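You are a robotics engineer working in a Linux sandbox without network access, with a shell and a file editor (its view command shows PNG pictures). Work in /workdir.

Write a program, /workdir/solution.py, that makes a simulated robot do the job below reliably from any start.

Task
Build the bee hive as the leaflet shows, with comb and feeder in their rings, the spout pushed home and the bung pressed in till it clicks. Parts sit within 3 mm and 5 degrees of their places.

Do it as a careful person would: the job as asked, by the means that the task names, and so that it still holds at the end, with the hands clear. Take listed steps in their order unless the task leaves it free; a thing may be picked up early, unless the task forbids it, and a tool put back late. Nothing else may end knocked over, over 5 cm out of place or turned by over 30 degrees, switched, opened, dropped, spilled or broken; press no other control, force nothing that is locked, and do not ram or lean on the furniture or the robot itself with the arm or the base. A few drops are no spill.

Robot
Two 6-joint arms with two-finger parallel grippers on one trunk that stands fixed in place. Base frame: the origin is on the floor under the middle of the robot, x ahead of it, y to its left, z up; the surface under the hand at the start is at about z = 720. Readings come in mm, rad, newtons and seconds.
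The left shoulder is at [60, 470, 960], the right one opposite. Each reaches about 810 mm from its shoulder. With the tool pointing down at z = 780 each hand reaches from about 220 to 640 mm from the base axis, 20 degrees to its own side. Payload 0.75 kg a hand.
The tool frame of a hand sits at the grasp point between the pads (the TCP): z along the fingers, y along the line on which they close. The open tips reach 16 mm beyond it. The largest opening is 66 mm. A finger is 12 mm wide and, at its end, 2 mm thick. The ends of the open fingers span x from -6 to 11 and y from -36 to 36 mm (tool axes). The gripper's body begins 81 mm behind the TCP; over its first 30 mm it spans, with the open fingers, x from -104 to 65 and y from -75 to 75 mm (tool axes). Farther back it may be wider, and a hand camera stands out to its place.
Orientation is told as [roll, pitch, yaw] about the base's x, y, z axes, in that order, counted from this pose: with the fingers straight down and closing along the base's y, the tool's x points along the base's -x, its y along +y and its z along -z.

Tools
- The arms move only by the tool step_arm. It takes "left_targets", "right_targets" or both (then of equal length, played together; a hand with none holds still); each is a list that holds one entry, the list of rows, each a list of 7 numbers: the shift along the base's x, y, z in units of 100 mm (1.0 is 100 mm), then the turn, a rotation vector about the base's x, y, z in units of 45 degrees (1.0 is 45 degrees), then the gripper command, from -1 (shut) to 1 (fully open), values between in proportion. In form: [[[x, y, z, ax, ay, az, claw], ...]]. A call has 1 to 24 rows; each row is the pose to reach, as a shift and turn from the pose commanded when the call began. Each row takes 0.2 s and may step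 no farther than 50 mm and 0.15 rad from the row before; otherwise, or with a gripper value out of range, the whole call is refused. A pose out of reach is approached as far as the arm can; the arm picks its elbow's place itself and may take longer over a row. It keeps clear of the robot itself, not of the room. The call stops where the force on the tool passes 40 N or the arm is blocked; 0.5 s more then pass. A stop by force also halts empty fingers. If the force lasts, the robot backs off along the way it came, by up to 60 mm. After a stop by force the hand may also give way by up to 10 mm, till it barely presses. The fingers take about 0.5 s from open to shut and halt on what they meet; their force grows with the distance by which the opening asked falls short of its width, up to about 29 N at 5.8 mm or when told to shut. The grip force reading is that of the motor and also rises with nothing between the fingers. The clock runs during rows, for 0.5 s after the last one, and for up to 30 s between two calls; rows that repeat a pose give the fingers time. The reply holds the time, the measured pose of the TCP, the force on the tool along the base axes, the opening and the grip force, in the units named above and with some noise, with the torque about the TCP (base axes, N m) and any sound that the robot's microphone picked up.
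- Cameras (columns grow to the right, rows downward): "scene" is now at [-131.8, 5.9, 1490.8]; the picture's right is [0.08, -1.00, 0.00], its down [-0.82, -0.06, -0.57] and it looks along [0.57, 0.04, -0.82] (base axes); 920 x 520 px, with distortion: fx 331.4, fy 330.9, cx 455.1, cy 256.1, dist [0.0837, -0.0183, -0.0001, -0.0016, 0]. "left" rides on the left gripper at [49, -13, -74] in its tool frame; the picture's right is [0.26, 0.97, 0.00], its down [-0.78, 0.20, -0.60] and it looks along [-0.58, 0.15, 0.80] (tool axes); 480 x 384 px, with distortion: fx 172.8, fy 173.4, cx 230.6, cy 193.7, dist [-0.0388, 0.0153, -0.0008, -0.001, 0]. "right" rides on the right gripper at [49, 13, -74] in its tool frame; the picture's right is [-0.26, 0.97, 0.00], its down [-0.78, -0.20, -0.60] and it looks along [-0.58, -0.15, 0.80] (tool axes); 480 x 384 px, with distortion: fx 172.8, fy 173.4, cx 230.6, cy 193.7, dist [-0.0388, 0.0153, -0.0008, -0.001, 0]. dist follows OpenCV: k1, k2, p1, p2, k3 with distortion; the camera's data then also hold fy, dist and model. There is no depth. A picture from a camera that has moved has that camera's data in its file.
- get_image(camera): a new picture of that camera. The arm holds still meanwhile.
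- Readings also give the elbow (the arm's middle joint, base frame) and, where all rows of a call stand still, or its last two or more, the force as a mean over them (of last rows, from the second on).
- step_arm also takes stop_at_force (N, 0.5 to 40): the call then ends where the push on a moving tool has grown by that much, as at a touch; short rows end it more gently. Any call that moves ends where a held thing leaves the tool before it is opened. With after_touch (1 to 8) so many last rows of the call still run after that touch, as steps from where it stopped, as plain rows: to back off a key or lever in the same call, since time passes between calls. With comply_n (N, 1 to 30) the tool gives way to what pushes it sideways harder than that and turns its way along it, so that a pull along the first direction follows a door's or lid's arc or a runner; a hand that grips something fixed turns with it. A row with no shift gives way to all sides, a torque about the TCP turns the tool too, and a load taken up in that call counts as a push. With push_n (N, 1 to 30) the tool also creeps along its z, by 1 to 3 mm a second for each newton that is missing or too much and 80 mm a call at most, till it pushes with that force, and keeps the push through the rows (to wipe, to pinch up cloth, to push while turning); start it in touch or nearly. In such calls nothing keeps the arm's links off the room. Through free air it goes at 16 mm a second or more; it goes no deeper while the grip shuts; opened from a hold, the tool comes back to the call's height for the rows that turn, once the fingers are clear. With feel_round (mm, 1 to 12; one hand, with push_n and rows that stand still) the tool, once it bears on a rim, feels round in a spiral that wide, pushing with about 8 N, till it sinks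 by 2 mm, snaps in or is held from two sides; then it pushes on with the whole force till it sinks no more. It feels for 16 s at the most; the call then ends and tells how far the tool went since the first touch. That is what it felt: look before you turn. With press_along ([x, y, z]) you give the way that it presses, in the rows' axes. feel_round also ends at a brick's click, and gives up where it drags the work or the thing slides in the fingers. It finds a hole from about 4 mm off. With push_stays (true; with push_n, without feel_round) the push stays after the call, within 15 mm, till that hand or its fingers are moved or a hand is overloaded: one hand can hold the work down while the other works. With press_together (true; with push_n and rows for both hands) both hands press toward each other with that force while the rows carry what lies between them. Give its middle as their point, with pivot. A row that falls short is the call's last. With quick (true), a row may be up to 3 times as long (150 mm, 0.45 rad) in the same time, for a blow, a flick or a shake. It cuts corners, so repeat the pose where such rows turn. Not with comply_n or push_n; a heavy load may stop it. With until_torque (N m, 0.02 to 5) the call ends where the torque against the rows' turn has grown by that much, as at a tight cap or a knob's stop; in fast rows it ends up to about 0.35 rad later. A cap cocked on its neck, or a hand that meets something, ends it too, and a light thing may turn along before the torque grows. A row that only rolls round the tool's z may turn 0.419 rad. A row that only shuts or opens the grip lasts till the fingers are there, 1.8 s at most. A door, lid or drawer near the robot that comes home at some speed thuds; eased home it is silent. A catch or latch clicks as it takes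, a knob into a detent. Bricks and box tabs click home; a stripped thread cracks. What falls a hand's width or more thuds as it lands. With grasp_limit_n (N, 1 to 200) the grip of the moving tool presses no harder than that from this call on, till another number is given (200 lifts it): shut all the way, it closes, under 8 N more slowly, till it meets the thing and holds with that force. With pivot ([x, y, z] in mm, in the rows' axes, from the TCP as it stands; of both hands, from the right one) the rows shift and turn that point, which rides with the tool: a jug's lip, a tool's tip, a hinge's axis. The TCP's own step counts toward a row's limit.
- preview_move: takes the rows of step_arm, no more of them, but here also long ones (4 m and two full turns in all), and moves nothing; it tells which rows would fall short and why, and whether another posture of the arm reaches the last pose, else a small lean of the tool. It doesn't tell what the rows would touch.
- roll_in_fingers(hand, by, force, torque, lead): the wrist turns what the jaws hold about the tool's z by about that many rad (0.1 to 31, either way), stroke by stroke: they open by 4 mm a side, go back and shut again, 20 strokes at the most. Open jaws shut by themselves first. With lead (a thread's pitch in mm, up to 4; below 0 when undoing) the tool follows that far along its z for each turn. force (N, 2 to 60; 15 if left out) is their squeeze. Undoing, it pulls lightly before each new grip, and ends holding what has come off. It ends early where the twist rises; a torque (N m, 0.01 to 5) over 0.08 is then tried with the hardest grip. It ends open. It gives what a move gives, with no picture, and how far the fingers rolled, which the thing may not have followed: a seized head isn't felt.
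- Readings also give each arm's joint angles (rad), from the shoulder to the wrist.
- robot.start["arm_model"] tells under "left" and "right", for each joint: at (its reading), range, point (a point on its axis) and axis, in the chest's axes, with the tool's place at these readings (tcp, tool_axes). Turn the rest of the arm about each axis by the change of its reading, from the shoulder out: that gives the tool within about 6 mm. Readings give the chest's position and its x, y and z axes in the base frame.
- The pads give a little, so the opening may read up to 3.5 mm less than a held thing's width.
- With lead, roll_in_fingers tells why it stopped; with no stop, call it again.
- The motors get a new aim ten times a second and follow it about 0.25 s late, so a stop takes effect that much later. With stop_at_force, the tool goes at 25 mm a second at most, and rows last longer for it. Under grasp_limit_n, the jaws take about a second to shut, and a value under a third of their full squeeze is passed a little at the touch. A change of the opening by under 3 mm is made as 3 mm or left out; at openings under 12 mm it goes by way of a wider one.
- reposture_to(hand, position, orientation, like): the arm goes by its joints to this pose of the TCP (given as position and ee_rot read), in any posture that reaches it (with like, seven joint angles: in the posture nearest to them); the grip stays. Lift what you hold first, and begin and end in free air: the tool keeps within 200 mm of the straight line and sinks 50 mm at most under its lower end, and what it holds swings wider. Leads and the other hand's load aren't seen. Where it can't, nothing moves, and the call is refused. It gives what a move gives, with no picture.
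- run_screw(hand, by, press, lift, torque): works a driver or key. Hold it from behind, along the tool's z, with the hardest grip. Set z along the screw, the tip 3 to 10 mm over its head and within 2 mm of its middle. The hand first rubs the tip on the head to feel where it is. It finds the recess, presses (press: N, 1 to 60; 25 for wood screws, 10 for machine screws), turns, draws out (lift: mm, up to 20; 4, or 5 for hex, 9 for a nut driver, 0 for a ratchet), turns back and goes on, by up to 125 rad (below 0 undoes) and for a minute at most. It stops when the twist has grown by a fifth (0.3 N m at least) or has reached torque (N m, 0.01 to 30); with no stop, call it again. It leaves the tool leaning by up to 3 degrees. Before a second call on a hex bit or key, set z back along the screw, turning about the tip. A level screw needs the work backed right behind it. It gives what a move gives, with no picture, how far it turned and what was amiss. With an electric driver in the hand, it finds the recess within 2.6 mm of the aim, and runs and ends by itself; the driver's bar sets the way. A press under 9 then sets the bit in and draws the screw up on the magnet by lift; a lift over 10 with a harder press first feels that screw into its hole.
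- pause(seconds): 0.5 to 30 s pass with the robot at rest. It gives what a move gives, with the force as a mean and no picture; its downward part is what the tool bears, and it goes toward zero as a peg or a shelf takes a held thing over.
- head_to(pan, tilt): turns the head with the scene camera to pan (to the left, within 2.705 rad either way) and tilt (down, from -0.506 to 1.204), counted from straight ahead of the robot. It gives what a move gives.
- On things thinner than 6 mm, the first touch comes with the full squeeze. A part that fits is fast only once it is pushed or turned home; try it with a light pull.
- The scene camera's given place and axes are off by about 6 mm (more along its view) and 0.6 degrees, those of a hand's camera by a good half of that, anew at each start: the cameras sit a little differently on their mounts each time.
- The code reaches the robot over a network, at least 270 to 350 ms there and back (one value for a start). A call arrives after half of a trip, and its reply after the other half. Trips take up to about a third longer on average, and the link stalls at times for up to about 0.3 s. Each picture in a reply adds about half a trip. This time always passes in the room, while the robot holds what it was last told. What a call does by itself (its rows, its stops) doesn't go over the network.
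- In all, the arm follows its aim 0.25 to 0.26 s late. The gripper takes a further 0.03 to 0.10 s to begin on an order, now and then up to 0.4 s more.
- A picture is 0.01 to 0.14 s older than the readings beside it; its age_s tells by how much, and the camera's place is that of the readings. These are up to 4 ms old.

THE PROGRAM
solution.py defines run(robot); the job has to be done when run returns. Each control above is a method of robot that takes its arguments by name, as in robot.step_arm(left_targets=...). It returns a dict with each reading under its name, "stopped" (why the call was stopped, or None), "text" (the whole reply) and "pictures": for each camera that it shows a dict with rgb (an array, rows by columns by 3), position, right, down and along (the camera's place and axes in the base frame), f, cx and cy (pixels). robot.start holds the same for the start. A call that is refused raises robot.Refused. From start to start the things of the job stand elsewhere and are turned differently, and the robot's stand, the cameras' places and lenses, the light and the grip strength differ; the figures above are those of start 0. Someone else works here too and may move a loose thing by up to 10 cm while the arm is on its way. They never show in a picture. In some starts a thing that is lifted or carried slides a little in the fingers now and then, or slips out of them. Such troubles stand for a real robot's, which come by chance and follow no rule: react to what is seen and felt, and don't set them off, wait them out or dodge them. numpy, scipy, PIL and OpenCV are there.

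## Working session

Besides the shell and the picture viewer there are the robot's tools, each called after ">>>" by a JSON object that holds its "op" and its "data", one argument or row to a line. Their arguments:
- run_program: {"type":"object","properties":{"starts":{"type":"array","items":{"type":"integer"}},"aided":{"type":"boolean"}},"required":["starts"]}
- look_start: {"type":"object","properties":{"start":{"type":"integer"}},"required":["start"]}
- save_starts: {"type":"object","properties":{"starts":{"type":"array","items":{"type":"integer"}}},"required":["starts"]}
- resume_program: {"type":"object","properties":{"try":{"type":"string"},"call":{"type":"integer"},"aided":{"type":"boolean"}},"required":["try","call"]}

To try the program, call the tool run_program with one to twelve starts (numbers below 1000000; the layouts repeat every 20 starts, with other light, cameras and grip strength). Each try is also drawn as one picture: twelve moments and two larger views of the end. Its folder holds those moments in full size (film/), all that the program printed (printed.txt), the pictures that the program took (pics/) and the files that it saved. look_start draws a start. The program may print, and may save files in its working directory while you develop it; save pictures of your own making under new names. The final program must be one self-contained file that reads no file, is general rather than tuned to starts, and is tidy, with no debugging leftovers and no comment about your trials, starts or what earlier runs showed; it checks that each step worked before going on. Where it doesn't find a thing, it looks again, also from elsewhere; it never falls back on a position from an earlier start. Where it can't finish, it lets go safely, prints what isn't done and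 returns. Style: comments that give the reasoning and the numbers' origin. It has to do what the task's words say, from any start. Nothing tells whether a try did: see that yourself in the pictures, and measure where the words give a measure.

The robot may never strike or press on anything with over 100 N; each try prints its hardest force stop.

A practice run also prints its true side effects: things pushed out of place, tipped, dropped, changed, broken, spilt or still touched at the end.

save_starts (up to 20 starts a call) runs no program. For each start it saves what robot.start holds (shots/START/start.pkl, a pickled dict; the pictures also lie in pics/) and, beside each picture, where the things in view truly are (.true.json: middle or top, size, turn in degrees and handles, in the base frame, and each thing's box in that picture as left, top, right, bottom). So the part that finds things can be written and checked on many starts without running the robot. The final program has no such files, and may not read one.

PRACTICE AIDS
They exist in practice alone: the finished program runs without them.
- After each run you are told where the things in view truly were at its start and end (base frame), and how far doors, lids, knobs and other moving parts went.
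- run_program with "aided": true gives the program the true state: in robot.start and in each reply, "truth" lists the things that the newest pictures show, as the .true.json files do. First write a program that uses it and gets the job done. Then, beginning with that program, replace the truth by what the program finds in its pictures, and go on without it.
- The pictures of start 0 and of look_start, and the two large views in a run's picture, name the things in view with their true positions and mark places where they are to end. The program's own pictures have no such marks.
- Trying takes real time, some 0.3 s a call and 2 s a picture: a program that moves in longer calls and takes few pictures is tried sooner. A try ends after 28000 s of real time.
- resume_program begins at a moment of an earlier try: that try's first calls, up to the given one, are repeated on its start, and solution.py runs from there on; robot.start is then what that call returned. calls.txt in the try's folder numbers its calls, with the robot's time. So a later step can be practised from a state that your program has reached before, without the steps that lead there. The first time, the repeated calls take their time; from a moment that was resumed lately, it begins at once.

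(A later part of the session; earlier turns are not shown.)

```bash
cd /workdir/dev; time bash mock.sh | cut -c1-260
```

```text
0 cpu 19 sim 547 calls 197 pics 102 fee:l0 flo:l10 com:l0 blu:l10 spo:l0 spo:l10 back 0.92 blu:l10 gre:l0 yel:r30 yel:r30 fee:l10 lid:r30 bun:r30 lid:l20
1 cpu 23 sim 539 calls 203 pics 105 bun:r0 flo:r20 com:l20 blu:l0 spo:l0 spo:l10 back 0.92 blu:r10 gre:l20 yel:r10 yel:r0 fee:r40 fee:r20 lid:r10 bun:r10 lid:r20
2 cpu 18 sim 498 calls 183 pics 99 flo:r10 com:l20 blu:l0 spo:l0 spo:l10 back 0.98 blu:r10 gre:l20 yel:r10 yel:r10 fee:r30 lid:r10 bun:r20 lid:r20
3 cpu 21 sim 528 calls 195 pics 102 bun:r0 flo:r20 com:l10 blu:l10 spo:l0 spo:l10 back 0.98 blu:r10 gre:l20 yel:r10 yel:r0 fee:r10 lid:r20 bun:r20 lid:r20
4 cpu 24 sim 542 calls 204 pics 105 fee:r0 bun:r0 flo:r0 com:l20 blu:l0 spo:l0 spo:l10 back 0.83 blu:r0 gre:l20 yel:r0 yel:r10 fee:r0 lid:r0 bun:r0 lid:r10
5 cpu 19 sim 517 calls 184 pics 99 flo:l10 com:l10 blu:l0 spo:l0 spo:l10 back 0.93 blu:l10 gre:l0 yel:r20 yel:r20 fee:r30 lid:r30 bun:r30 lid:l20
6 cpu 20 sim 533 calls 196 pics 102 bun:r0 flo:r20 com:l20 blu:l0 spo:l0 spo:l10 back 0.96 blu:r10 gre:l20 yel:r10 yel:r0 fee:r10 lid:r10 bun:r10 lid:r20
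7 cpu 19 sim 520 calls 189 pics 101 flo:r20 flo:r10 com:l20 blu:l20 spo:l0 spo:l10 back 0.98 blu:r10 gre:l20 yel:r10 yel:r0 fee:r10 lid:r10 bun:r20 lid:r20
8 cpu 24 sim 585 calls 213 pics 105 bun:r0 flo:r10 com:l30 blu:l30 spo:l0 spo:l10 back 0.88 blu:r0 gre:l30 yel:r0 yel:r0 fee:r40 fee:r20 lid:r10 bun:r10 lid:r10
9 cpu 19 sim 553 calls 202 pics 104 fee:r0 flo:l40 flo:r10 com:l20 blu:l0 spo:l0 spo:l10 back 0.98 blu:l10 gre:l20 yel:r0 yel:r0 fee:r20 lid:r20 bun:r20 lid:r20
10 cpu 21 sim 553 calls 204 pics 104 fee:r0 flo:r20 flo:r10 com:l20 blu:l0 spo:l0 spo:l10 back 0.98 blu:r10 gre:l0 yel:r10 yel:r10 fee:r10 lid:r10 bun:r20 lid:r20
11 cpu 17 sim 528 calls 194 pics 102 fee:r0 flo:r30 com:l20 blu:l20 spo:l0 spo:l10 back 0.98 blu:r10 gre:l20 yel:r10 yel:r0 fee:r10 lid:r20 bun:r40 lid:r20
12 cpu 17 sim 538 calls 197 pics 102 fee:r0 flo:r30 com:l40 blu:l30 spo:l0 spo:l10 back 0.89 blu:r0 gre:l30 yel:r0 yel:r0 fee:r0 lid:r0 bun:r10 lid:r10
13 cpu 20 sim 532 calls 195 pics 102 bun:r0 flo:r0 com:l40 blu:l40 spo:l0 spo:l20 back 0.81 blu:r0 gre:l40 yel:r0 yel:r0 fee:r0 lid:r0 bun:r0 lid:r0
14 cpu 20 sim 595 calls 216 pics 108 fee:l0 bun:r30 flo:l30 com:l10 blu:l0 spo:l0 spo:l10 back 1.12 blu:l10 gre:l20 yel:r30 yel:r30 fee:l20 lid:r0 lid:r40 bun:r40 lid:l30
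15 cpu 21 sim 520 calls 192 pics 102 bun:r0 flo:r10 com:l20 blu:l0 spo:l0 spo:l10 back 0.98 blu:r10 gre:l20 yel:r10 yel:r10 fee:r10 lid:r10 bun:r10 lid:r20
16 cpu 19 sim 535 calls 190 pics 100 flo:l20 com:l0 blu:l0 spo:l0 spo:l10 back 1.12 blu:l10 gre:l0 yel:r30 yel:r30 fee:r30 lid:r50 bun:l30 lid:l10
17 cpu 22 sim 528 calls 194 pics 102 bun:r0 flo:r10 com:l30 blu:l30 spo:l0 spo:l10 back 0.90 blu:r0 gre:l30 yel:r0 yel:r10 fee:r30 lid:r0 bun:r0 lid:r10
18 cpu 18 sim 531 calls 193 pics 99 flo:r0 com:l40 blu:l40 spo:l0 spo:l20 back 0.81 blu:r0 gre:r20 yel:r0 yel:r10 fee:r10 lid:r0 bun:r20 lid:r0
19 cpu 22 sim 585 calls 217 pics 107 fee:r0 bun:r30 flo:r30 flo:r10 com:l20 blu:l0 spo:l0 spo:l10 back 0.98 blu:r10 gre:l20 yel:r10 yel:r10 fee:r10 lid:r10 bun:r20 lid:r20
real	3m25.651s
user	6m41.138s
sys	0m0.112s
```

```bash
cd /workdir/dev; cat > k30.py <<'E'
"""coverage of the planner for fallen round parts"""
from lib import *
rng=np.random.default_rng(int(sys.argv[1]))
for it in range(int(sys.argv[2])):
    run=rng.choice(['026_start36','026_start38','026_start40','026_start42','026_start53']); name=rng.choice(['bung','bung','feeder','comb','spout'])
    j=job_at(run,3+list(SEATS).index(name)); w=j.world; sh=SHAPES[name]; src=w.pose(name)[:3,3]; dst=w.pose('floor')[:3,3]
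    others=Solids(w.groups((name,*SIDES))); low,high=w.area()
    while True:
        p=src+(dst-src)*rng.random()+rng.normal(0,70,3); k=rng.choice(len(sh.rests),p=[.85,.15] if name=='spout' else [.15,.7,.15])
        T=shift(p[0],p[1],0)@turn(Z,rng.uniform(0,360))@sh.rests[k]; h=w.ground(name,T)
        if h is None or not ((low<p[:2])&(p[:2]<high)).all(): continue
        T=shift(0,0,h)@T
        if others.distance(apply(T,sh.skin)).min()>-.6: break
    w.put(name,None,T,spread(1,1)); w.stand(name); out=[]
    def reloc(name,places):
        places=([goal for T in poses for goal in alike(name, T)] for poses in places if poses)
        plans = filter(None, (j.plan(name, grasps(name), goals, 25 * Z) for goals in places)); plan = min(itertools.islice(plans, 5), key=first, default=None)
        if plan: w.put(name,None,plan.goal,spread(1,1)); w.stand(name); out.append('%s->%.0f%s'%(name[:4],plan.goal[2,2],'E'*int(abs(plan.grasp[2,1])>.7)))
        return bool(plan)
    j.relocate=reloc; j.make_sure_of=lambda n:None
    goal=j.seat(name)@shift(0,0,4*(name=='bung')); t=time.time(); gap=Solids(w.groups((name,*SIDES,*BOARDS))).distance(apply(T,sh.skin),200).min()
    try: pl=j.make_handy(name,alike(name,goal),BEFORE[name]*goal[:3,2]); res='ok %s lean %.0f'%(pl.side,np.degrees(np.arccos(min(1,-(pl.goal@pl.grasp)[2,2]))))
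    except Setback as e: res='FAIL'
    print(run[-2:],name,'rest',k,(T[:3,3]-dst).round()[:2],'x %.0f gap %.0f'%(T[0,3],gap),out,res,'%.0f s'%(time.time()-t),flush=True)
E
export OMP_NUM_THREADS=1 OPENBLAS_NUM_THREADS=1; python3 mk.py; rm -rf ../src_027; cp -r ../src ../src_027; nohup nice -n 19 python3 k30.py 0 150 > k30.txt 2>&1 &
```

```text
(no output)
```

>>> {"op": "run_program", "data": {
  "starts": [23,34,35,41,49,50,43,44,47,48,51,52],
  "aided": true
}}

```text
start 23: the program ran to its end; ended at 928 s after 379 calls; force stops 0; side effects: none; picture: runs/027_start23/film.png
truly, at the start (base frame, mm): hive floor middle [496.0, -38.0, 738.0], turned -20.0 degrees; wax comb middle [564.0, 322.0, 744.0], turned -179.0 degrees; blue brood frame middle [440.0, 357.0, 763.0], turned -118.0 degrees; entrance spout middle [399.0, 191.0, 739.0], turned -90.0 degrees; green riser frame middle [561.0, 186.0, 756.0], turned -90.0 degrees; yellow honey frame middle [566.0, -228.0, 753.0], turned -90.0 degrees; yellow honey frame middle [410.0, -327.0, 753.0], turned -96.0 degrees; orange feeder middle [499.0, -491.0, 734.0], turned -118.0 degrees; hive lid middle [565.0, -388.0, 744.0], turned -90.0 degrees; cork bung middle [375.0, -82.0, 734.0], turned 140.0 degrees; brood board middle [486.0, 266.0, 735.0], turned -90.0 degrees; honey board middle [491.0, -307.0, 735.0], turned -90.0 degrees
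truly, at the end (base frame, mm): hive floor middle [395.0, -12.0, 738.0], turned -152.0 degrees; blue brood frame middle [402.0, -25.0, 781.0], turned -152.0 degrees; entrance spout middle [369.0, 35.0, 768.0], turned -152.0 degrees; green riser frame middle [402.0, -25.0, 834.0], turned -152.0 degrees; yellow honey frame middle [401.0, -26.0, 916.0], turned 29.0 degrees; yellow honey frame middle [401.0, -25.0, 876.0], turned 29.0 degrees; hive lid middle [400.0, -26.0, 947.0], turned 29.0 degrees; cork bung middle [400.0, -26.0, 949.0], turned 103.0 degrees; corn mill crank middle [510.0, -729.0, 905.0], turned to -0.0 degrees (shut 0.0, open 360.0)
truly, parts that move: corn mill crank turns from 0 (shut) to 360 (open) degrees: -0 at the start, -0 to -0 on the way, -0 at the end
Setback: the floor is not where it was
Setback: the right arm stopped in row 10 (right hand): the held thing left the tool; the commanded pose is now the measured one
The hive is built.
real 1642 s, cpu 148 s, calls 379 | [378]   miss bung [-0.1  0.1 -0.5] 0.20

start 34: the program ran to its end; ended at 2291 s after 897 calls; force stops 1, the hardest at 48 N; side effects: none; picture: runs/027_start34/film.png
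truly, at the start (base frame, mm): hive floor middle [511.0, 12.0, 738.0], turned 142.0 degrees; wax comb middle [615.0, 411.0, 744.0], turned -91.0 degrees; blue brood frame middle [491.0, 430.0, 763.0], turned 74.0 degrees; entrance spout middle [450.0, 258.0, 739.0], turned -91.0 degrees; green riser frame middle [605.0, 221.0, 756.0], turned 85.0 degrees; yellow honey frame middle [492.0, -217.0, 753.0], turned -36.0 degrees; yellow honey frame middle [431.0, -408.0, 753.0], turned -139.0 degrees; orange feeder middle [373.0, 30.0, 734.0], turned 90.0 degrees; hive lid middle [625.0, -425.0, 743.0], turned 11.0 degrees; cork bung middle [374.0, 86.0, 734.0], turned 54.0 degrees; honey board middle [545.0, -265.0, 735.0], turned -90.0 degrees; brood board middle [538.0, 332.0, 735.0], turned -91.0 degrees
truly, at the end (base frame, mm): hive floor middle [457.0, 81.0, 738.0], turned -153.0 degrees; blue brood frame middle [463.0, 67.0, 781.0], turned -153.0 degrees; entrance spout middle [432.0, 128.0, 768.0], turned -153.0 degrees; green riser frame middle [463.0, 67.0, 834.0], turned 28.0 degrees; yellow honey frame middle [461.0, 67.0, 916.0], turned 28.0 degrees; yellow honey frame middle [462.0, 67.0, 876.0], turned 28.0 degrees; hive lid middle [461.0, 67.0, 947.0], turned -152.0 degrees; cork bung middle [461.0, 67.0, 949.0], turned 73.0 degrees; corn mill crank middle [560.0, -679.0, 905.0], turned to -0.0 degrees (shut 0.0, open 360.0)
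truly, parts that move: corn mill crank turns from 0 (shut) to 360 (open) degrees: -0 at the start, -0 to -0 on the way, -0 at the end
Setback: the bung is not where it was
Setback: the bung is not where it was
Setback: the hive is not where it was
Setback: the hive is not where it was
Setback: the hive is not where it was
Setback: the hive is not where it was
Setback: the hive is not where it was
Setback: the spout is not seated
Setback: the right arm is held back
Setback: the right arm stopped in row 8 (right hand): the force on the tool passed its limit at 48 N (the readings are from after the stop); the commanded pose is now the measured one
Setback: the lid does not go into its place
Setback: the lid does not go into its place
Setback: the lid does not go into its place
The hive is built.
real 4035 s, cpu 347 s, calls 897 | [896]   miss bung [-0.1  0.1 -0. ] 0.21

start 35: the program ran to its end; ended at 961 s after 395 calls; force stops 1, the hardest at 40 N; side effects: none; picture: runs/027_start35/film.png
truly, at the start (base frame, mm): hive floor middle [487.0, -39.0, 738.0], turned 60.0 degrees; wax comb middle [596.0, 345.0, 744.0], turned 102.0 degrees; blue brood frame middle [377.0, 354.0, 763.0], turned 82.0 degrees; entrance spout middle [413.0, 171.0, 739.0], turned -95.0 degrees; green riser frame middle [534.0, 182.0, 756.0], turned -71.0 degrees; yellow honey frame middle [569.0, -243.0, 753.0], turned -91.0 degrees; yellow honey frame middle [370.0, -353.0, 753.0], turned -20.0 degrees; orange feeder middle [368.0, -225.0, 742.0], turned 84.0 degrees; hive lid middle [566.0, -403.0, 744.0], turned -91.0 degrees; cork bung middle [343.0, -134.0, 734.0], turned -167.0 degrees; brood board middle [505.0, 239.0, 735.0], turned -95.0 degrees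; honey board middle [493.0, -322.0, 735.0], turned -91.0 degrees
truly, at the end (base frame, mm): hive floor middle [414.0, -26.0, 738.0], turned -152.0 degrees; blue brood frame middle [420.0, -39.0, 781.0], turned -151.0 degrees; entrance spout middle [388.0, 21.0, 768.0], turned -151.0 degrees; green riser frame middle [420.0, -39.0, 834.0], turned -152.0 degrees; yellow honey frame middle [419.0, -39.0, 876.0], turned 28.0 degrees; yellow honey frame middle [420.0, -39.0, 916.0], turned 28.0 degrees; hive lid middle [419.0, -38.0, 947.0], turned -152.0 degrees; cork bung middle [419.0, -38.0, 949.0], turned -167.0 degrees; corn mill crank middle [510.0, -729.0, 905.0], turned to -0.0 degrees (shut 0.0, open 360.0); honey board middle [493.0, -322.0, 735.0], turned -91.0 degrees
truly, parts that move: corn mill crank turns from 0 (shut) to 360 (open) degrees: -0 at the start, -0 to -0 on the way, -0 at the end
Setback: the right arm stopped in row 1 (right hand): the force on the tool passed its limit at 40 N (the readings are from after the stop); the commanded pose is now the measured one
Setback: the right arm stopped in row 6 (right hand): the held thing left the tool; the commanded pose is now the measured one
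The hive is built.
real 1682 s, cpu 158 s, calls 395 | [394]   miss bung [ 0.2 -0.1 -0.1] 0.67

start 41: the program ran to its end; ended at 1396 s after 505 calls; force stops 0; side effects: none; picture: runs/027_start41/film.png
truly, at the start (base frame, mm): hive floor middle [513.0, -39.0, 738.0], turned -90.0 degrees; wax comb middle [577.0, 289.0, 744.0], turned 177.0 degrees; blue brood frame middle [421.0, 400.0, 761.0], turned 111.0 degrees; entrance spout middle [379.0, 148.0, 739.0], turned -91.0 degrees; green riser frame middle [513.0, 139.0, 756.0], turned 154.0 degrees; yellow honey frame middle [540.0, -197.0, 753.0], turned 88.0 degrees; yellow honey frame middle [384.0, -314.0, 753.0], turned 95.0 degrees; orange feeder middle [648.0, -96.0, 734.0], turned 117.0 degrees; hive lid middle [426.0, -479.0, 743.0], turned -82.0 degrees; cork bung middle [393.0, -95.0, 734.0], turned -122.0 degrees; brood board middle [468.0, 221.0, 735.0], turned -91.0 degrees; honey board middle [488.0, -315.0, 735.0], turned -92.0 degrees
truly, at the end (base frame, mm): hive floor middle [388.0, -28.0, 738.0], turned -151.0 degrees; blue brood frame middle [395.0, -41.0, 781.0], turned -151.0 degrees; entrance spout middle [362.0, 19.0, 768.0], turned -151.0 degrees; green riser frame middle [396.0, -41.0, 834.0], turned -151.0 degrees; yellow honey frame middle [396.0, -41.0, 876.0], turned -150.0 degrees; yellow honey frame middle [397.0, -41.0, 916.0], turned -150.0 degrees; hive lid middle [398.0, -41.0, 947.0], turned 30.0 degrees; cork bung middle [398.0, -41.0, 949.0], turned -62.0 degrees; corn mill crank middle [510.0, -729.0, 905.0], turned to -0.0 degrees (shut 0.0, open 360.0); honey board middle [488.0, -315.0, 735.0], turned -92.0 degrees
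truly, parts that move: corn mill crank turns from 0 (shut) to 360 (open) degrees: -0 at the start, -0 to -0 on the way, -0 at the end; mailer left outer wall turns from 90 (shut) to 0 (open) degrees: 0 at the start, 0 to 0 on the way, 0 at the end; mailer left inner wall turns from 90 (shut) to 0 (open) degrees: 0 at the start, 0 to 0 on the way, 0 at the end
Setback: the comb is nowhere to be seen
Setback: the comb is nowhere to be seen
Setback: the fingers missed the comb
Setback: the fingers missed the comb
The hive is built.
real 2187 s, cpu 294 s, calls 505 | [504]   miss bung [-0.2  0.2 -0.5] 0.29

start 49: the program ran to its end; ended at 1183 s after 521 calls; force stops 0; side effects: none; picture: runs/027_start49/film.png
truly, at the start (base frame, mm): hive floor middle [552.0, -5.0, 738.0], turned -58.0 degrees; wax comb middle [597.0, 346.0, 744.0], turned -91.0 degrees; blue brood frame middle [425.0, 335.0, 763.0], turned -69.0 degrees; entrance spout middle [433.0, 192.0, 739.0], turned -91.0 degrees; green riser frame middle [595.0, 186.0, 756.0], turned -91.0 degrees; yellow honey frame middle [581.0, -223.0, 753.0], turned -93.0 degrees; yellow honey frame middle [381.0, -393.0, 753.0], turned -159.0 degrees; orange feeder middle [347.0, -87.0, 734.0], turned 172.0 degrees; hive lid middle [563.0, -396.0, 744.0], turned 84.0 degrees; cork bung middle [491.0, -156.0, 742.0], turned 168.0 degrees; brood board middle [521.0, 267.0, 735.0], turned -91.0 degrees
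truly, at the end (base frame, mm): hive floor middle [434.0, -36.0, 738.0], turned 40.0 degrees; wax comb middle [426.0, -24.0, 762.0], turned -14.0 degrees; blue brood frame middle [425.0, -24.0, 781.0], turned 40.0 degrees; entrance spout middle [490.0, 140.0, 739.0], turned -130.0 degrees; green riser frame middle [595.0, 186.0, 756.0], turned -91.0 degrees; yellow honey frame middle [581.0, -223.0, 753.0], turned -93.0 degrees; yellow honey frame middle [381.0, -393.0, 753.0], turned -159.0 degrees; orange feeder middle [394.0, -202.0, 742.0], turned 152.0 degrees; hive lid middle [563.0, -396.0, 744.0], turned 84.0 degrees; cork bung middle [491.0, -156.0, 742.0], turned 168.0 degrees; corn mill crank middle [510.0, -729.0, 905.0], turned to -0.0 degrees (shut 0.0, open 360.0)
truly, parts that move: corn mill crank turns from 0 (shut) to 360 (open) degrees: -0 at the start, -0 to -0 on the way, -0 at the end
Setback: no way to bring the spout to its place
Setback: no way to bring the spout to its place
Setback: no way to bring the spout to its place
Setback: no way to bring the spout to its place
Setback: no way to bring the spout to its place
Setback: no way to bring the spout to its place
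Not done: the spout, the green frame, the first yellow frame, the second yellow frame, the feeder, the lid, the bung
real 1759 s, cpu 229 s, calls 521 | [520] SETBACK no way to bring the spout to its place

start 50: the program ran to its end; ended at 968 s after 392 calls; force stops 0; side effects: none; picture: runs/027_start50/film.png
truly, at the start (base frame, mm): hive floor middle [489.0, -1.0, 738.0], turned 86.0 degrees; wax comb middle [578.0, 329.0, 744.0], turned 156.0 degrees; blue brood frame middle [410.0, 319.0, 763.0], turned 11.0 degrees; entrance spout middle [400.0, 194.0, 739.0], turned -90.0 degrees; green riser frame middle [523.0, 153.0, 756.0], turned -180.0 degrees; yellow honey frame middle [565.0, -234.0, 753.0], turned -88.0 degrees; yellow honey frame middle [379.0, -440.0, 753.0], turned 86.0 degrees; orange feeder middle [326.0, -67.0, 734.0], turned -73.0 degrees; hive lid middle [570.0, -394.0, 744.0], turned -88.0 degrees; cork bung middle [382.0, -186.0, 742.0], turned 116.0 degrees; honey board middle [492.0, -316.0, 735.0], turned -88.0 degrees; brood board middle [487.0, 269.0, 735.0], turned -90.0 degrees
truly, at the end (base frame, mm): hive floor middle [397.0, -12.0, 738.0], turned -145.0 degrees; blue brood frame middle [405.0, -24.0, 781.0], turned -145.0 degrees; entrance spout middle [366.0, 33.0, 768.0], turned -146.0 degrees; green riser frame middle [405.0, -24.0, 834.0], turned -145.0 degrees; yellow honey frame middle [406.0, -24.0, 876.0], turned 34.0 degrees; yellow honey frame middle [406.0, -24.0, 916.0], turned -146.0 degrees; hive lid middle [407.0, -24.0, 947.0], turned 35.0 degrees; cork bung middle [407.0, -24.0, 949.0], turned 75.0 degrees; corn mill crank middle [510.0, -729.0, 905.0], turned to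 -0.0 degrees (shut 0.0, open 360.0); honey board middle [492.0, -316.0, 735.0], turned -88.0 degrees
truly, parts that move: corn mill crank turns from 0 (shut) to 360 (open) degrees: -0 at the start, -0 to -0 on the way, -0 at the end
Setback: the floor is not where it was
The hive is built.
real 1661 s, cpu 148 s, calls 392 | [391]   miss bung [ 0.1  0.1 -0.8] 0.37

start 43: the program ran to its end; ended at 981 s after 391 calls; force stops 0; side effects: none; picture: runs/027_start43/film.png
truly, at the start (base frame, mm): hive floor middle [496.0, -38.0, 738.0], turned -20.0 degrees; wax comb middle [564.0, 322.0, 744.0], turned -179.0 degrees; blue brood frame middle [439.0, 357.0, 763.0], turned -118.0 degrees; entrance spout middle [399.0, 191.0, 739.0], turned -90.0 degrees; green riser frame middle [561.0, 186.0, 756.0], turned -90.0 degrees; yellow honey frame middle [567.0, -227.0, 753.0], turned -90.0 degrees; yellow honey frame middle [410.0, -326.0, 753.0], turned -96.0 degrees; orange feeder middle [499.0, -491.0, 734.0], turned -118.0 degrees; hive lid middle [565.0, -387.0, 744.0], turned -90.0 degrees; cork bung middle [375.0, -82.0, 734.0], turned 140.0 degrees; brood board middle [486.0, 266.0, 735.0], turned -90.0 degrees; honey board middle [491.0, -307.0, 735.0], turned -90.0 degrees
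truly, at the end (base frame, mm): hive floor middle [385.0, -4.0, 738.0], turned -145.0 degrees; blue brood frame middle [394.0, -17.0, 781.0], turned -145.0 degrees; entrance spout middle [354.0, 39.0, 768.0], turned -145.0 degrees; green riser frame middle [393.0, -17.0, 834.0], turned -145.0 degrees; yellow honey frame middle [392.0, -18.0, 916.0], turned 35.0 degrees; yellow honey frame middle [393.0, -17.0, 876.0], turned 35.0 degrees; hive lid middle [392.0, -18.0, 947.0], turned 35.0 degrees; cork bung middle [392.0, -18.0, 949.0], turned 79.0 degrees; corn mill crank middle [510.0, -729.0, 905.0], turned to -0.0 degrees (shut 0.0, open 360.0)
truly, parts that move: corn mill crank turns from 0 (shut) to 360 (open) degrees: -0 at the start, -0 to -0 on the way, -0 at the end
Setback: the floor is not where it was
The hive is built.
real 1819 s, cpu 186 s, calls 391 | [390]   miss bung [ 0.   0.1 -0.4] 0.13

start 44: the program ran to its end; ended at 921 s after 386 calls; force stops 0; side effects: none; picture: runs/027_start44/film.png
truly, at the start (base frame, mm): hive floor middle [413.0, -52.0, 738.0], turned 79.0 degrees; wax comb middle [574.0, 292.0, 744.0], turned -175.0 degrees; blue brood frame middle [395.0, 329.0, 763.0], turned 23.0 degrees; entrance spout middle [357.0, 177.0, 739.0], turned -95.0 degrees; green riser frame middle [477.0, 137.0, 756.0], turned -94.0 degrees; yellow honey frame middle [514.0, -255.0, 753.0], turned -173.0 degrees; yellow honey frame middle [356.0, -454.0, 753.0], turned -90.0 degrees; orange feeder middle [370.0, -172.0, 734.0], turned -176.0 degrees; hive lid middle [514.0, -455.0, 744.0], turned -90.0 degrees; cork bung middle [279.0, -101.0, 734.0], turned 81.0 degrees; honey board middle [440.0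, -375.0, 735.0], turned -90.0 degrees; brood board middle [451.0, 244.0, 735.0], turned -95.0 degrees; corn mill crank middle [460.0, -779.0, 905.0], turned to -0.0 degrees (shut 0.0, open 360.0); bee hive leaflet middle [749.0, -131.0, 853.0], turned -88.0 degrees
truly, at the end (base frame, mm): hive floor middle [357.0, -54.0, 738.0], turned -147.0 degrees; blue brood frame middle [366.0, -66.0, 781.0], turned -147.0 degrees; entrance spout middle [328.0, -9.0, 768.0], turned -147.0 degrees; green riser frame middle [366.0, -65.0, 834.0], turned -147.0 degrees; yellow honey frame middle [365.0, -65.0, 876.0], turned -147.0 degrees; yellow honey frame middle [365.0, -65.0, 916.0], turned -147.0 degrees; hive lid middle [366.0, -64.0, 947.0], turned 33.0 degrees; cork bung middle [365.0, -64.0, 949.0], turned 80.0 degrees; corn mill crank middle [460.0, -779.0, 905.0], turned to -0.0 degrees (shut 0.0, open 360.0); honey board middle [440.0, -375.0, 735.0], turned -90.0 degrees
truly, parts that move: corn mill crank turns from 0 (shut) to 360 (open) degrees: -0 at the start, -0 to -0 on the way, -0 at the end
Setback: the floor is not where it was
The hive is built.
real 1624 s, cpu 144 s, calls 386 | [385]   miss bung [-0.1  0.1 -0.3] 0.21

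start 47: the program ran to its end; ended at 1001 s after 393 calls; force stops 0; side effects: none; picture: runs/027_start47/film.png
truly, at the start (base frame, mm): hive floor middle [507.0, -42.0, 738.0], turned 29.0 degrees; wax comb middle [603.0, 289.0, 744.0], turned 19.0 degrees; blue brood frame middle [395.0, 275.0, 763.0], turned -60.0 degrees; entrance spout middle [414.0, 150.0, 739.0], turned -87.0 degrees; green riser frame middle [576.0, 153.0, 756.0], turned -87.0 degrees; yellow honey frame middle [570.0, -235.0, 753.0], turned -90.0 degrees; yellow honey frame middle [412.0, -395.0, 753.0], turned -90.0 degrees; orange feeder middle [345.0, -194.0, 742.0], turned 92.0 degrees; hive lid middle [570.0, -395.0, 744.0], turned -90.0 degrees; cork bung middle [310.0, -392.0, 734.0], turned -150.0 degrees; honey board middle [495.0, -315.0, 735.0], turned -90.0 degrees; brood board middle [497.0, 230.0, 735.0], turned -87.0 degrees
truly, at the end (base frame, mm): hive floor middle [401.0, -30.0, 738.0], turned -145.0 degrees; blue brood frame middle [410.0, -43.0, 781.0], turned -144.0 degrees; entrance spout middle [370.0, 13.0, 768.0], turned -144.0 degrees; green riser frame middle [411.0, -43.0, 834.0], turned -144.0 degrees; yellow honey frame middle [412.0, -42.0, 916.0], turned 35.0 degrees; yellow honey frame middle [411.0, -42.0, 876.0], turned 36.0 degrees; hive lid middle [411.0, -43.0, 947.0], turned 35.0 degrees; cork bung middle [411.0, -43.0, 949.0], turned 10.0 degrees; corn mill crank middle [510.0, -729.0, 905.0], turned to -0.0 degrees (shut 0.0, open 360.0)
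truly, parts that move: corn mill crank turns from 0 (shut) to 360 (open) degrees: -0 at the start, -0 to -0 on the way, -0 at the end
Setback: the floor is not where it was
Setback: the floor is not where it was
The hive is built.
real 1741 s, cpu 145 s, calls 393 | [392]   miss bung [-0.   0.1 -0.2] 0.15

start 48: the program ran to its end; ended at 1025 s after 417 calls; force stops 0; side effects: none; picture: runs/027_start48/film.png
truly, at the start (base frame, mm): hive floor middle [511.0, -92.0, 738.0], turned 154.0 degrees; wax comb middle [570.0, 260.0, 744.0], turned -120.0 degrees; blue brood frame middle [396.0, 309.0, 763.0], turned 171.0 degrees; entrance spout middle [390.0, 149.0, 739.0], turned -99.0 degrees; green riser frame middle [553.0, 141.0, 756.0], turned 161.0 degrees; yellow honey frame middle [571.0, -332.0, 753.0], turned -88.0 degrees; yellow honey frame middle [419.0, -498.0, 753.0], turned -88.0 degrees; orange feeder middle [677.0, -165.0, 734.0], turned 82.0 degrees; hive lid middle [586.0, -553.0, 744.0], turned 3.0 degrees; cork bung middle [329.0, -109.0, 734.0], turned -179.0 degrees; honey board middle [499.0, -415.0, 735.0], turned -88.0 degrees; brood board middle [488.0, 211.0, 735.0], turned -99.0 degrees
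truly, at the end (base frame, mm): hive floor middle [412.0, -76.0, 738.0], turned -149.0 degrees; blue brood frame middle [420.0, -89.0, 781.0], turned -149.0 degrees; entrance spout middle [384.0, -30.0, 768.0], turned -149.0 degrees; green riser frame middle [419.0, -89.0, 834.0], turned -149.0 degrees; yellow honey frame middle [419.0, -88.0, 916.0], turned 31.0 degrees; yellow honey frame middle [419.0, -89.0, 876.0], turned 31.0 degrees; hive lid middle [419.0, -89.0, 947.0], turned 31.0 degrees; cork bung middle [419.0, -89.0, 949.0], turned -121.0 degrees; corn mill crank middle [510.0, -779.0, 905.0], turned to -0.0 degrees (shut 0.0, open 360.0); honey board middle [499.0, -415.0, 735.0], turned -88.0 degrees
truly, parts that move: corn mill crank turns from 0 (shut) to 360 (open) degrees: -0 at the start, -0 to -0 on the way, -0 at the end; mailer left inner wall turns from 90 (shut) to 0 (open) degrees: 0 at the start, 0 to 0 on the way, 0 at the end
Setback: the floor is not where it was
Setback: the floor is not where it was
The hive is built.
real 1813 s, cpu 178 s, calls 417 | [416]   miss bung [-0.  -0.  -0.6] 0.21

start 51: the program ran to its end; ended at 949 s after 386 calls; force stops 0; side effects: none; picture: runs/027_start51/film.png
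truly, at the start (base frame, mm): hive floor middle [549.0, -8.0, 738.0], turned 87.0 degrees; wax comb middle [592.0, 303.0, 744.0], turned 57.0 degrees; blue brood frame middle [536.0, 427.0, 761.0], turned -85.0 degrees; entrance spout middle [422.0, 162.0, 739.0], turned -85.0 degrees; green riser frame middle [584.0, 171.0, 756.0], turned -85.0 degrees; yellow honey frame middle [506.0, -248.0, 753.0], turned 179.0 degrees; yellow honey frame middle [413.0, -403.0, 753.0], turned -88.0 degrees; orange feeder middle [417.0, -86.0, 734.0], turned 120.0 degrees; hive lid middle [572.0, -489.0, 742.0], turned -10.0 degrees; cork bung middle [636.0, -129.0, 734.0], turned 94.0 degrees; honey board middle [494.0, -320.0, 735.0], turned -88.0 degrees; brood board middle [502.0, 244.0, 735.0], turned -85.0 degrees
truly, at the end (base frame, mm): hive floor middle [408.0, -28.0, 738.0], turned -147.0 degrees; blue brood frame middle [416.0, -41.0, 781.0], turned -147.0 degrees; entrance spout middle [378.0, 17.0, 768.0], turned -147.0 degrees; green riser frame middle [415.0, -41.0, 834.0], turned -147.0 degrees; yellow honey frame middle [415.0, -41.0, 916.0], turned -147.0 degrees; yellow honey frame middle [415.0, -41.0, 876.0], turned 33.0 degrees; hive lid middle [416.0, -41.0, 947.0], turned 33.0 degrees; cork bung middle [416.0, -41.0, 949.0], turned 102.0 degrees; corn mill crank middle [510.0, -729.0, 905.0], turned to -0.0 degrees (shut 0.0, open 360.0); honey board middle [494.0, -320.0, 735.0], turned -88.0 degrees
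truly, parts that move: corn mill crank turns from 0 (shut) to 360 (open) degrees: -0 at the start, -0 to -0 on the way, -0 at the end; mailer left inner wall turns from 90 (shut) to 0 (open) degrees: 0 at the start, 0 to 0 on the way, 0 at the end
Setback: the left arm stopped in row 8 (left hand): the held thing left the tool; the commanded pose is now the measured one
The hive is built.
real 1675 s, cpu 140 s, calls 386 | [385]   miss bung [ 0.1  0.1 -0.5] 0.10

start 52: the program ran to its end; ended at 918 s after 395 calls; force stops 0; side effects: none; picture: runs/027_start52/film.png
truly, at the start (base frame, mm): hive floor middle [553.0, -52.0, 738.0], turned -80.0 degrees; wax comb middle [628.0, 258.0, 744.0], turned 99.0 degrees; blue brood frame middle [412.0, 363.0, 762.0], turned 93.0 degrees; entrance spout middle [425.0, 120.0, 739.0], turned -91.0 degrees; green riser frame middle [587.0, 113.0, 756.0], turned -91.0 degrees; yellow honey frame middle [402.0, -293.0, 753.0], turned 161.0 degrees; yellow honey frame middle [398.0, -559.0, 753.0], turned 87.0 degrees; orange feeder middle [366.0, -121.0, 734.0], turned 28.0 degrees; hive lid middle [563.0, -482.0, 744.0], turned -90.0 degrees; cork bung middle [565.0, -191.0, 734.0], turned -162.0 degrees; honey board middle [487.0, -403.0, 735.0], turned -90.0 degrees; brood board middle [513.0, 194.0, 735.0], turned -91.0 degrees
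truly, at the end (base frame, mm): hive floor middle [408.0, -94.0, 738.0], turned -147.0 degrees; blue brood frame middle [416.0, -106.0, 781.0], turned -147.0 degrees; entrance spout middle [380.0, -48.0, 768.0], turned -147.0 degrees; green riser frame middle [416.0, -107.0, 834.0], turned -148.0 degrees; yellow honey frame middle [416.0, -107.0, 876.0], turned -147.0 degrees; yellow honey frame middle [416.0, -108.0, 916.0], turned -147.0 degrees; hive lid middle [416.0, -108.0, 947.0], turned 33.0 degrees; cork bung middle [416.0, -108.0, 949.0], turned -159.0 degrees; corn mill crank middle [510.0, -779.0, 905.0], turned to -0.0 degrees (shut 0.0, open 360.0); honey board middle [487.0, -403.0, 735.0], turned -90.0 degrees
truly, parts that move: corn mill crank turns from 0 (shut) to 360 (open) degrees: -0 at the start, -0 to -0 on the way, -0 at the end
Setback: the fingers missed the floor
The hive is built.
real 1593 s, cpu 135 s, calls 395 | [394]   miss bung [-0.   0.1 -0.5] 0.07
```

```bash
cd /workdir/dev; wc -l k30.txt; grep -c FAIL k30.txt; grep FAIL k30.txt; awk '{print $(NF-1)}' k30.txt | sort -n | tail -3; pgrep -fa k30
```

```text
150 k30.txt
63
53 comb rest 1 [ 27. 286.] x 391 gap 37 ['comb->-0E', 'comb->-0', 'comb->-0', 'comb->-0'] FAIL 24 s
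40 feeder rest 1 [101. -56.] x 497 gap 45 [] FAIL 0 s
53 comb rest 1 [205. 305.] x 569 gap 9 ['comb->-0E', 'comb->-0', 'comb->-0', 'comb->-0'] FAIL 138 s
38 spout rest 1 [ 30. 253.] x 386 gap 17 ['spou->-1', 'spou->-1', 'spou->-1', 'spou->-1'] FAIL 373 s
42 spout rest 0 [117.  60.] x 540 gap 41 [] FAIL 1 s
38 feeder rest 1 [-98. -92.] x 256 gap 60 ['feed->0', 'feed->0', 'feed->0', 'feed->0'] FAIL 264 s
53 bung rest 1 [ -4. -87.] x 360 gap 3 [] FAIL 1 s
53 feeder rest 1 [ 45. -92.] x 407 gap 8 ['feed->0', 'feed->0', 'feed->0', 'feed->0'] FAIL 184 s
53 feeder rest 2 [  77. -246.] x 440 gap 27 ['feed->0', 'feed->0', 'feed->0', 'feed->0'] FAIL 138 s
40 comb rest 1 [27. 91.] x 430 gap 15 ['comb->-0', 'comb->-0', 'comb->-0', 'comb->-0'] FAIL 34 s
42 comb rest 1 [173. 314.] x 596 gap 14 ['comb->-0', 'comb->-0', 'comb->-0', 'comb->-0'] FAIL 23 s
40 bung rest 2 [-52. -67.] x 343 gap 8 [] FAIL 0 s
53 comb rest 1 [ 59. 261.] x 423 gap 4 ['comb->-0', 'comb->-0', 'comb->-0E', 'comb->-0'] FAIL 22 s
38 comb rest 2 [130. 330.] x 487 gap 31 ['comb->-0', 'comb->-0', 'comb->-0', 'comb->-0'] FAIL 26 s
53 feeder rest 1 [  12. -100.] x 375 gap 17 ['feed->0E', 'feed->0', 'feed->0', 'feed->0'] FAIL 86 s
42 bung rest 1 [ 91. -78.] x 515 gap 26 [] FAIL 0 s
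40 comb rest 2 [ 69. 188.] x 472 gap 10 ['comb->-0', 'comb->-0', 'comb->-0', 'comb->-0'] FAIL 19 s
40 comb rest 2 [154. 335.] x 558 gap 50 ['comb->-0', 'comb->-0', 'comb->-0', 'comb->-0'] FAIL 20 s
53 feeder rest 2 [ 159. -167.] x 521 gap 96 ['feed->0', 'feed->0', 'feed->0', 'feed->0'] FAIL 93 s
40 comb rest 1 [  4. 157.] x 407 gap 19 ['comb->-0', 'comb->-0', 'comb->-0', 'comb->-0'] FAIL 20 s
40 comb rest 2 [184. 355.] x 588 gap 71 ['comb->-0', 'comb->-0', 'comb->-0', 'comb->-0'] FAIL 22 s
40 bung rest 1 [ -20. -108.] x 375 gap 1 [] FAIL 0 s
40 comb rest 1 [85. 73.] x 488 gap 23 ['comb->-0', 'comb->-0', 'comb->-0', 'comb->-0'] FAIL 21 s
42 spout rest 1 [ 27. 290.] x 450 gap 54 ['spou->-1', 'spou->-1', 'spou->-1', 'spou->-1'] FAIL 130 s
53 feeder rest 2 [  69. -210.] x 431 gap 49 ['feed->0', 'feed->0', 'feed->0', 'feed->0'] FAIL 92 s
42 feeder rest 1 [250.   6.] x 675 gap 147 [] FAIL 0 s
42 comb rest 1 [141. 315.] x 564 gap 22 ['comb->-0E', 'comb->-0', 'comb->-0', 'comb->-0'] FAIL 23 s
36 spout rest 1 [-60. 180.] x 357 gap 67 ['spou->-1', 'spou->-1', 'spou->-1', 'spou->-1'] FAIL 123 s
36 spout rest 1 [-41. 133.] x 376 gap 21 ['spou->-1', 'spou->-1', 'spou->-1', 'spou->-1'] FAIL 129 s
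53 feeder rest 2 [-71. -85.] x 291 gap 25 [] FAIL 23 s
42 feeder rest 1 [59. 44.] x 484 gap 0 [] FAIL 1 s
40 spout rest 1 [ -0. 164.] x 396 gap 49 ['spou->-1', 'spou->-1', 'spou->-1', 'spou->-1'] FAIL 166 s
36 spout rest 0 [-47. 117.] x 369 gap 1 [] FAIL 1 s
40 comb rest 2 [144. 351.] x 547 gap 58 ['comb->-0', 'comb->-0', 'comb->-0', 'comb->-0'] FAIL 21 s
53 spout rest 1 [-104.  159.] x 258 gap 87 ['spou->-1', 'spou->-1', 'spou->-1', 'spou->-1'] FAIL 79 s
42 comb rest 1 [129. 401.] x 551 gap 45 ['comb->-0', 'comb->-0', 'comb->-0', 'comb->-0'] FAIL 24 s
36 comb rest 1 [231.  97.] x 646 gap 88 ['comb->-0', 'comb->-0', 'comb->-0', 'comb->-0'] FAIL 23 s
40 bung rest 1 [-63. -59.] x 332 gap 11 [] FAIL 0 s
40 spout rest 0 [127. -56.] x 524 gap 36 [] FAIL 0 s
53 comb rest 2 [148.  24.] x 512 gap 52 ['comb->-0', 'comb->-0', 'comb->-0', 'comb->-0'] FAIL 24 s
38 bung rest 1 [208.  19.] x 563 gap 136 [] FAIL 0 s
38 comb rest 2 [164. 314.] x 520 gap 35 ['comb->-0', 'comb->-0', 'comb->-0', 'comb->-0'] FAIL 30 s
53 comb rest 1 [ 46. 308.] x 409 gap 36 ['comb->-0', 'comb->-0', 'comb->-0', 'comb->-0'] FAIL 27 s
53 comb rest 1 [ 76. 298.] x 440 gap 3 ['comb->-0', 'comb->-0', 'comb->-0E', 'comb->-0'] FAIL 28 s
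42 spout rest 0 [-118.  -22.] x 305 gap 6 [] FAIL 1 s
38 feeder rest 2 [-111.  -58.] x 244 gap 45 [] FAIL 2 s
53 bung rest 1 [152.  38.] x 516 gap 70 [] FAIL 0 s
42 feeder rest 1 [ 277. -104.] x 702 gap 187 [] FAIL 0 s
38 comb rest 1 [ 13. 175.] x 369 gap 20 ['comb->-0E', 'comb->-0', 'comb->-0', 'comb->-0'] FAIL 26 s
36 comb rest 2 [172.  23.] x 588 gap 62 ['comb->-0', 'comb->-0', 'comb->-0', 'comb->-0'] FAIL 27 s
53 spout rest 1 [-53. 265.] x 309 gap 141 ['spou->-1', 'spou->-1', 'spou->-1', 'spou->-1'] FAIL 91 s
36 bung rest 1 [108.  17.] x 525 gap 11 [] FAIL 0 s
36 comb rest 1 [-134.  -43.] x 282 gap 39 ['comb->-0', 'comb->-0', 'comb->-0', 'comb->-0'] FAIL 25 s
53 comb rest 1 [108.  79.] x 472 gap 32 ['comb->-0', 'comb->-0', 'comb->-0', 'comb->-0'] FAIL 25 s
38 spout rest 1 [-53. 228.] x 303 gap 101 ['spou->-1', 'spou->-1', 'spou->-1', 'spou->-1'] FAIL 107 s
53 feeder rest 2 [ -16. -196.] x 346 gap 12 ['feed->0', 'feed->0', 'feed->0', 'feed->0'] FAIL 104 s
42 spout rest 0 [ 35. 111.] x 458 gap 11 [] FAIL 0 s
38 feeder rest 1 [-127. -123.] x 227 gap 70 ['feed->0E', 'feed->0', 'feed->0', 'feed->0'] FAIL 114 s
42 spout rest 0 [66. 42.] x 489 gap 8 [] FAIL 0 s
38 spout rest 0 [62. 79.] x 419 gap 4 [] FAIL 1 s
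38 spout rest 0 [145.  73.] x 501 gap 55 [] FAIL 0 s
38 spout rest 0 [-73.  80.] x 283 gap 4 [] FAIL 1 s
38 spout rest 0 [ 75. -78.] x 432 gap 15 [] FAIL 0 s
184
264
373
```

```bash
cd /workdir/dev; for s in 23 50 43 44 47 48; do echo == $s; grep -B5 "SETBACK the floor is not" ../runs/027_start$s/notes.txt | grep -v scene | cut -c1-170; done; echo; ./n.sh 027_start49 0 110 all | grep -E "floor|===|drag" | head -50
```

```text
== 23
[48]   miss floor [-74.4  55.1   0. ] 125.28
[48] drag right z [-0.06  0.34 -0.94] to [407. -20. 720.] -19.42 -144.70
[50]   track right floor FAIL met 0.47 sc 0.40 sh 0.83 chi 92 r [ 6.5 -1.4 -8.2] [-1.  -0.4 -0.7]
[50]   search right floor [(0.21, [504.0, -40.0, 724.0], 1), (0.2, [501.0, -36.0, 724.0], 1)]
[50]   track right floor FAIL met 0.27 sc 0.25 sh 0.71 chi -1 r [0. 0. 0.] [0. 0. 0.]
[50] SETBACK the floor is not where it was
== 50
[67] drag right z [-0.09 -0.15 -0.98] to [406. -20. 720.] 133.19 -144.82
[70]   track right floor FAIL met 0.63 sc 0.46 sh 0.90 chi 63 r [ 1.9  2.3 -7.6] [ 0.4  0.4 -0.1]
[70]   search right floor [(0.23, [380.0, -25.0, 724.0], 1), (0.2, [382.0, -23.0, 724.0], 1)]
[70]   track right floor FAIL met 0.49 sc 0.44 sh 0.89 chi 59 r [-6.4 -8.4 -7.4] [ 0.4 -0.   2.1]
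[70]   track right floor FAIL met 0.38 sc 0.40 sh 0.89 chi 66 r [-6.7 -5.6 -5.3] [ 0.3 -2.6 -2.1]
[70] SETBACK the floor is not where it was
== 43
[66]   miss floor [-81.7  60.4  -0.1] 125.25
[66] drag right z [-0.06  0.34 -0.94] to [407. -20. 720.] -19.45 -144.69
[68]   track right floor FAIL met 0.54 sc 0.40 sh 0.83 chi 52 r [-2.2 -2.8 -7.4] [-0.7 -0.2 -1. ]
[68]   search right floor [(0.21, [507.0, -38.0, 724.0], 1), (0.19, [501.0, -33.0, 724.0], 1)]
[68]   track right floor FAIL met 0.26 sc 0.22 sh 0.68 chi -1 r [0. 0. 0.] [0. 0. 0.]
[68] SETBACK the floor is not where it was
== 44
[65]   search right floor [(0.27, [394.0, -47.0, 724.0], 1), (0.26, [390.0, -46.0, 724.0], 1)]
[65]   track right floor FAIL met 0.49 sc 0.48 sh 0.93 chi 46 r [-5.7 -2.3 -6.5] [ 0.1  0.4 -0.4]
[65]   track right floor FAIL met 0.45 sc 0.48 sh 0.93 chi 46 r [-5.5 -6.3 -6.6] [-0.   0.2 -0.4]
[65]   track right floor FAIL met 0.28 sc 0.30 sh 0.88 chi -1 r [0. 0. 0.] [0. 0. 0.]
[65]   track right floor FAIL met 0.28 sc 0.30 sh 0.88 chi -1 r [0. 0. 0.] [0. 0. 0.]
[65] SETBACK the floor is not where it was
== 47
[38]   search right floor [(0.29, [499.0, -35.0, 724.0], 1), (0.28, [498.0, -37.0, 724.0], 1)]
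[38]   track right floor FAIL met 0.43 sc 0.58 sh 0.91 chi 51 r [ 3.6  4.2 -7.4] [0.  0.2 4.6]
[38]   track right floor FAIL met 0.45 sc 0.59 sh 0.91 chi 54 r [ 6.1  4.8 -7.6] [ 0.1 -0.1 -2.9]
[38]   track right floor FAIL met 0.38 sc 0.57 sh 0.91 chi 49 r [ 6.4  8.1 -7.1] [0.1 0.5 2.1]
[38]   track right floor FAIL met 0.30 sc 0.51 sh 0.91 chi 43 r [ 1.7 -0.4 -5.8] [-1.6  0.4  4.9]
[38] SETBACK the floor is not where it was
--
[42]   track left floor ok met 0.61 sc 0.66 sh 0.98 chi 21 r [ 5.1 -0.  -7.5] [ 0.6 -0.1  0.7]
[42]   miss floor [-80.1  38.7  -0.2] 174.79
[42] drag right z [ 0.17  0.3  -0.94] to [417. -34. 720.] 29.12 -101.98
[45]   track right floor FAIL met 0.52 sc 0.34 sh 0.87 chi 42 r [ 4.1 -2.1 -7. ] [-0.2 -0.2 -0.5]
[45]   search right floor [(0.18, [501.0, -41.0, 724.0], 1), (0.18, [501.0, -41.0, 724.0], 1)]
[45] SETBACK the floor is not where it was
== 48
[55] === step 2 lay_floor t=177 cpu=54
[55]   miss floor [-79.3  58.7  -0.2] 57.31
[55] drag right z [-0.13 -0.11 -0.98] to [412. -99. 720.] 154.43 -148.26
[57]   track right floor FAIL met 0.52 sc 0.29 sh 0.91 chi 67 r [ 8.  -0.4 -7.5] [ 0.2 -0.9 -0.7]
[57]   search right floor [(0.15, [495.0, -100.0, 724.0], 1), (0.15, [495.0, -100.0, 724.0], 1)]
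[57] SETBACK the floor is not where it was
--
[61]   track right floor ok met 0.37 sc 0.25 sh 0.96 chi 33 r [-0.7  4.8 -7.5] [-0.7  1.4  0.7]
[61]   miss floor [-79.9  47.7  -0.1] 148.23
[61] drag right z [ 0.03 -0.17 -0.98] to [412. -99. 720.] 63.51 -148.26
[63]   track right floor FAIL met 0.24 sc 0.24 sh 0.95 chi -1 r [0. 0. 0.] [0. 0. 0.]
[63]   search right floor [(0.16, [499.0, -95.0, 724.0], 1), (0.15, [495.0, -94.0, 724.0], 1)]
[63] SETBACK the floor is not where it was

[6] === step 0 survey t=10 cpu=16
[19]   track left floor FAIL met 0.52 sc 0.66 sh 0.95 chi 66 r [-0.7 10.9 -9.1] [0.7 1.1 1.1]
[19]   search left floor [(0.32, [557.0, 10.0, 724.0], 1), (0.31, [559.0, 7.0, 724.0], 1)]
[19]   track left floor ok met 0.51 sc 0.38 sh 0.95 chi 19 r [-10.8  -5.4 -13.6] [-0.4 -0.6 -5.5]
[19]   track left floor FAIL met 0.32 sc 0.42 sh 0.95 chi -1
[19]   track left floor FAIL met 0.32 sc 0.42 sh 0.95 chi -1
[19]   track left floor FAIL met 0.33 sc 0.42 sh 0.95 chi -1
[21]   track left floor ok met 0.50 sc 0.37 sh 1.00 chi 9 r [-1.4  2.  -1.9] [-0.1  0.5 -0.6]
[36]   track right floor ok met 0.47 sc 0.34 sh 0.95 chi 14 r [-10.2  -3.4  -0.2] [ 0.2  1.3 -0.7]
[42] === step 1 clear_site t=131 cpu=39
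[57] === step 2 lay_floor t=168 cpu=44
[59]   track left floor FAIL met 0.59 sc 0.72 sh 1.00 chi 61 r [ 2.7  4.7 -9.2] [-0.2  0.5  0.3]
[59]   search left floor [(0.32, [553.0, -5.0, 724.0], 1), (0.32, [552.0, -4.0, 724.0], 1)]
[59]   track left floor FAIL met 0.28 sc 0.38 sh 1.00 chi -1
[59]   track left floor FAIL met 0.29 sc 0.37 sh 1.00 chi -1
[59]   track left floor ok met 0.47 sc 0.43 sh 0.93 chi 18 r [ -8.4  -8.3 -12.9] [ 0.1 -0.7 -6.4]
[59]   track left floor ok met 0.47 sc 0.43 sh 0.93 chi 17 r [ -9.6 -10.2 -12.9] [ 0.  -0.7 -3.8]
[59]   miss floor [-126.    66.5   -6.8] 94.18
[59] drag right z [ 0.11 -0.63 -0.77] to [416. -24. 720.] 122.15 -167.22
[62]   track right floor ok met 0.44 sc 0.40 sh 1.00 chi 3 r [-1.2 -1.2  0.2] [-0.5  0.8 -0.1]
[74]   track right floor ok met 0.40 sc 0.40 sh 1.00 chi 28 r [-0.6 -3.5 -5.8] [ 0.3 -0.6 -8.1]
[74]   miss floor [ 3.9  0.4 -0.2] 31.76
[74] drag right z [-0.13 -0.11 -0.98] to [422. -22. 720.] -175.43 -143.67
[76]   track right floor ok met 0.49 sc 0.46 sh 0.91 chi 34 r [ 1.6 -1.8 -4.6] [-0.7 -0.6  0.5]
[87]   track right floor ok met 0.46 sc 0.41 sh 0.98 chi 14 r [-2.5 -2.3 -3.8] [-0.4 -0.5  3.1]
[87]   miss floor [-0.7 -0.1 -0.1] 3.43
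[89] === step 3 ('comb',) t=250 cpu=59
[99]   track right floor FAIL met 0.57 sc 0.65 sh 0.94 chi 38 r [ 3.4 -5.8 -5.8] [-0.5  0.  -0.2]
[99]   track right floor ok met 0.59 sc 0.65 sh 0.94 chi 30 r [ 3.4 -5.5 -6. ] [-0.3  0.1 -0.2]
[101]   track left floor FAIL met 0.42 sc 0.42 sh 0.53 chi 57 r [ 2.  -1.5 -3.5] [-1.7  0.4  1.7]
[102]   track right floor ok met 0.57 sc 0.58 sh 0.79 chi 5 r [ 1.1  1.1 -1.3] [ 0.  -0.  -0.1]
[104]   track right floor ok met 0.55 sc 0.57 sh 0.77 chi 2 r [ 0.6  0.7 -0.9] [ 0.1 -0.1 -0. ]
[107]   track right floor ok met 0.58 sc 0.58 sh 0.76 chi 2 r [ 0.5  0.8 -0.7] [ 0.4 -0.1  0.1]
[110]   track left floor ok met 0.31 sc 0.38 sh 0.81 chi 22 r [ 1.6 -2.4 -2.9] [-0.5 -0.3  1.3]
```

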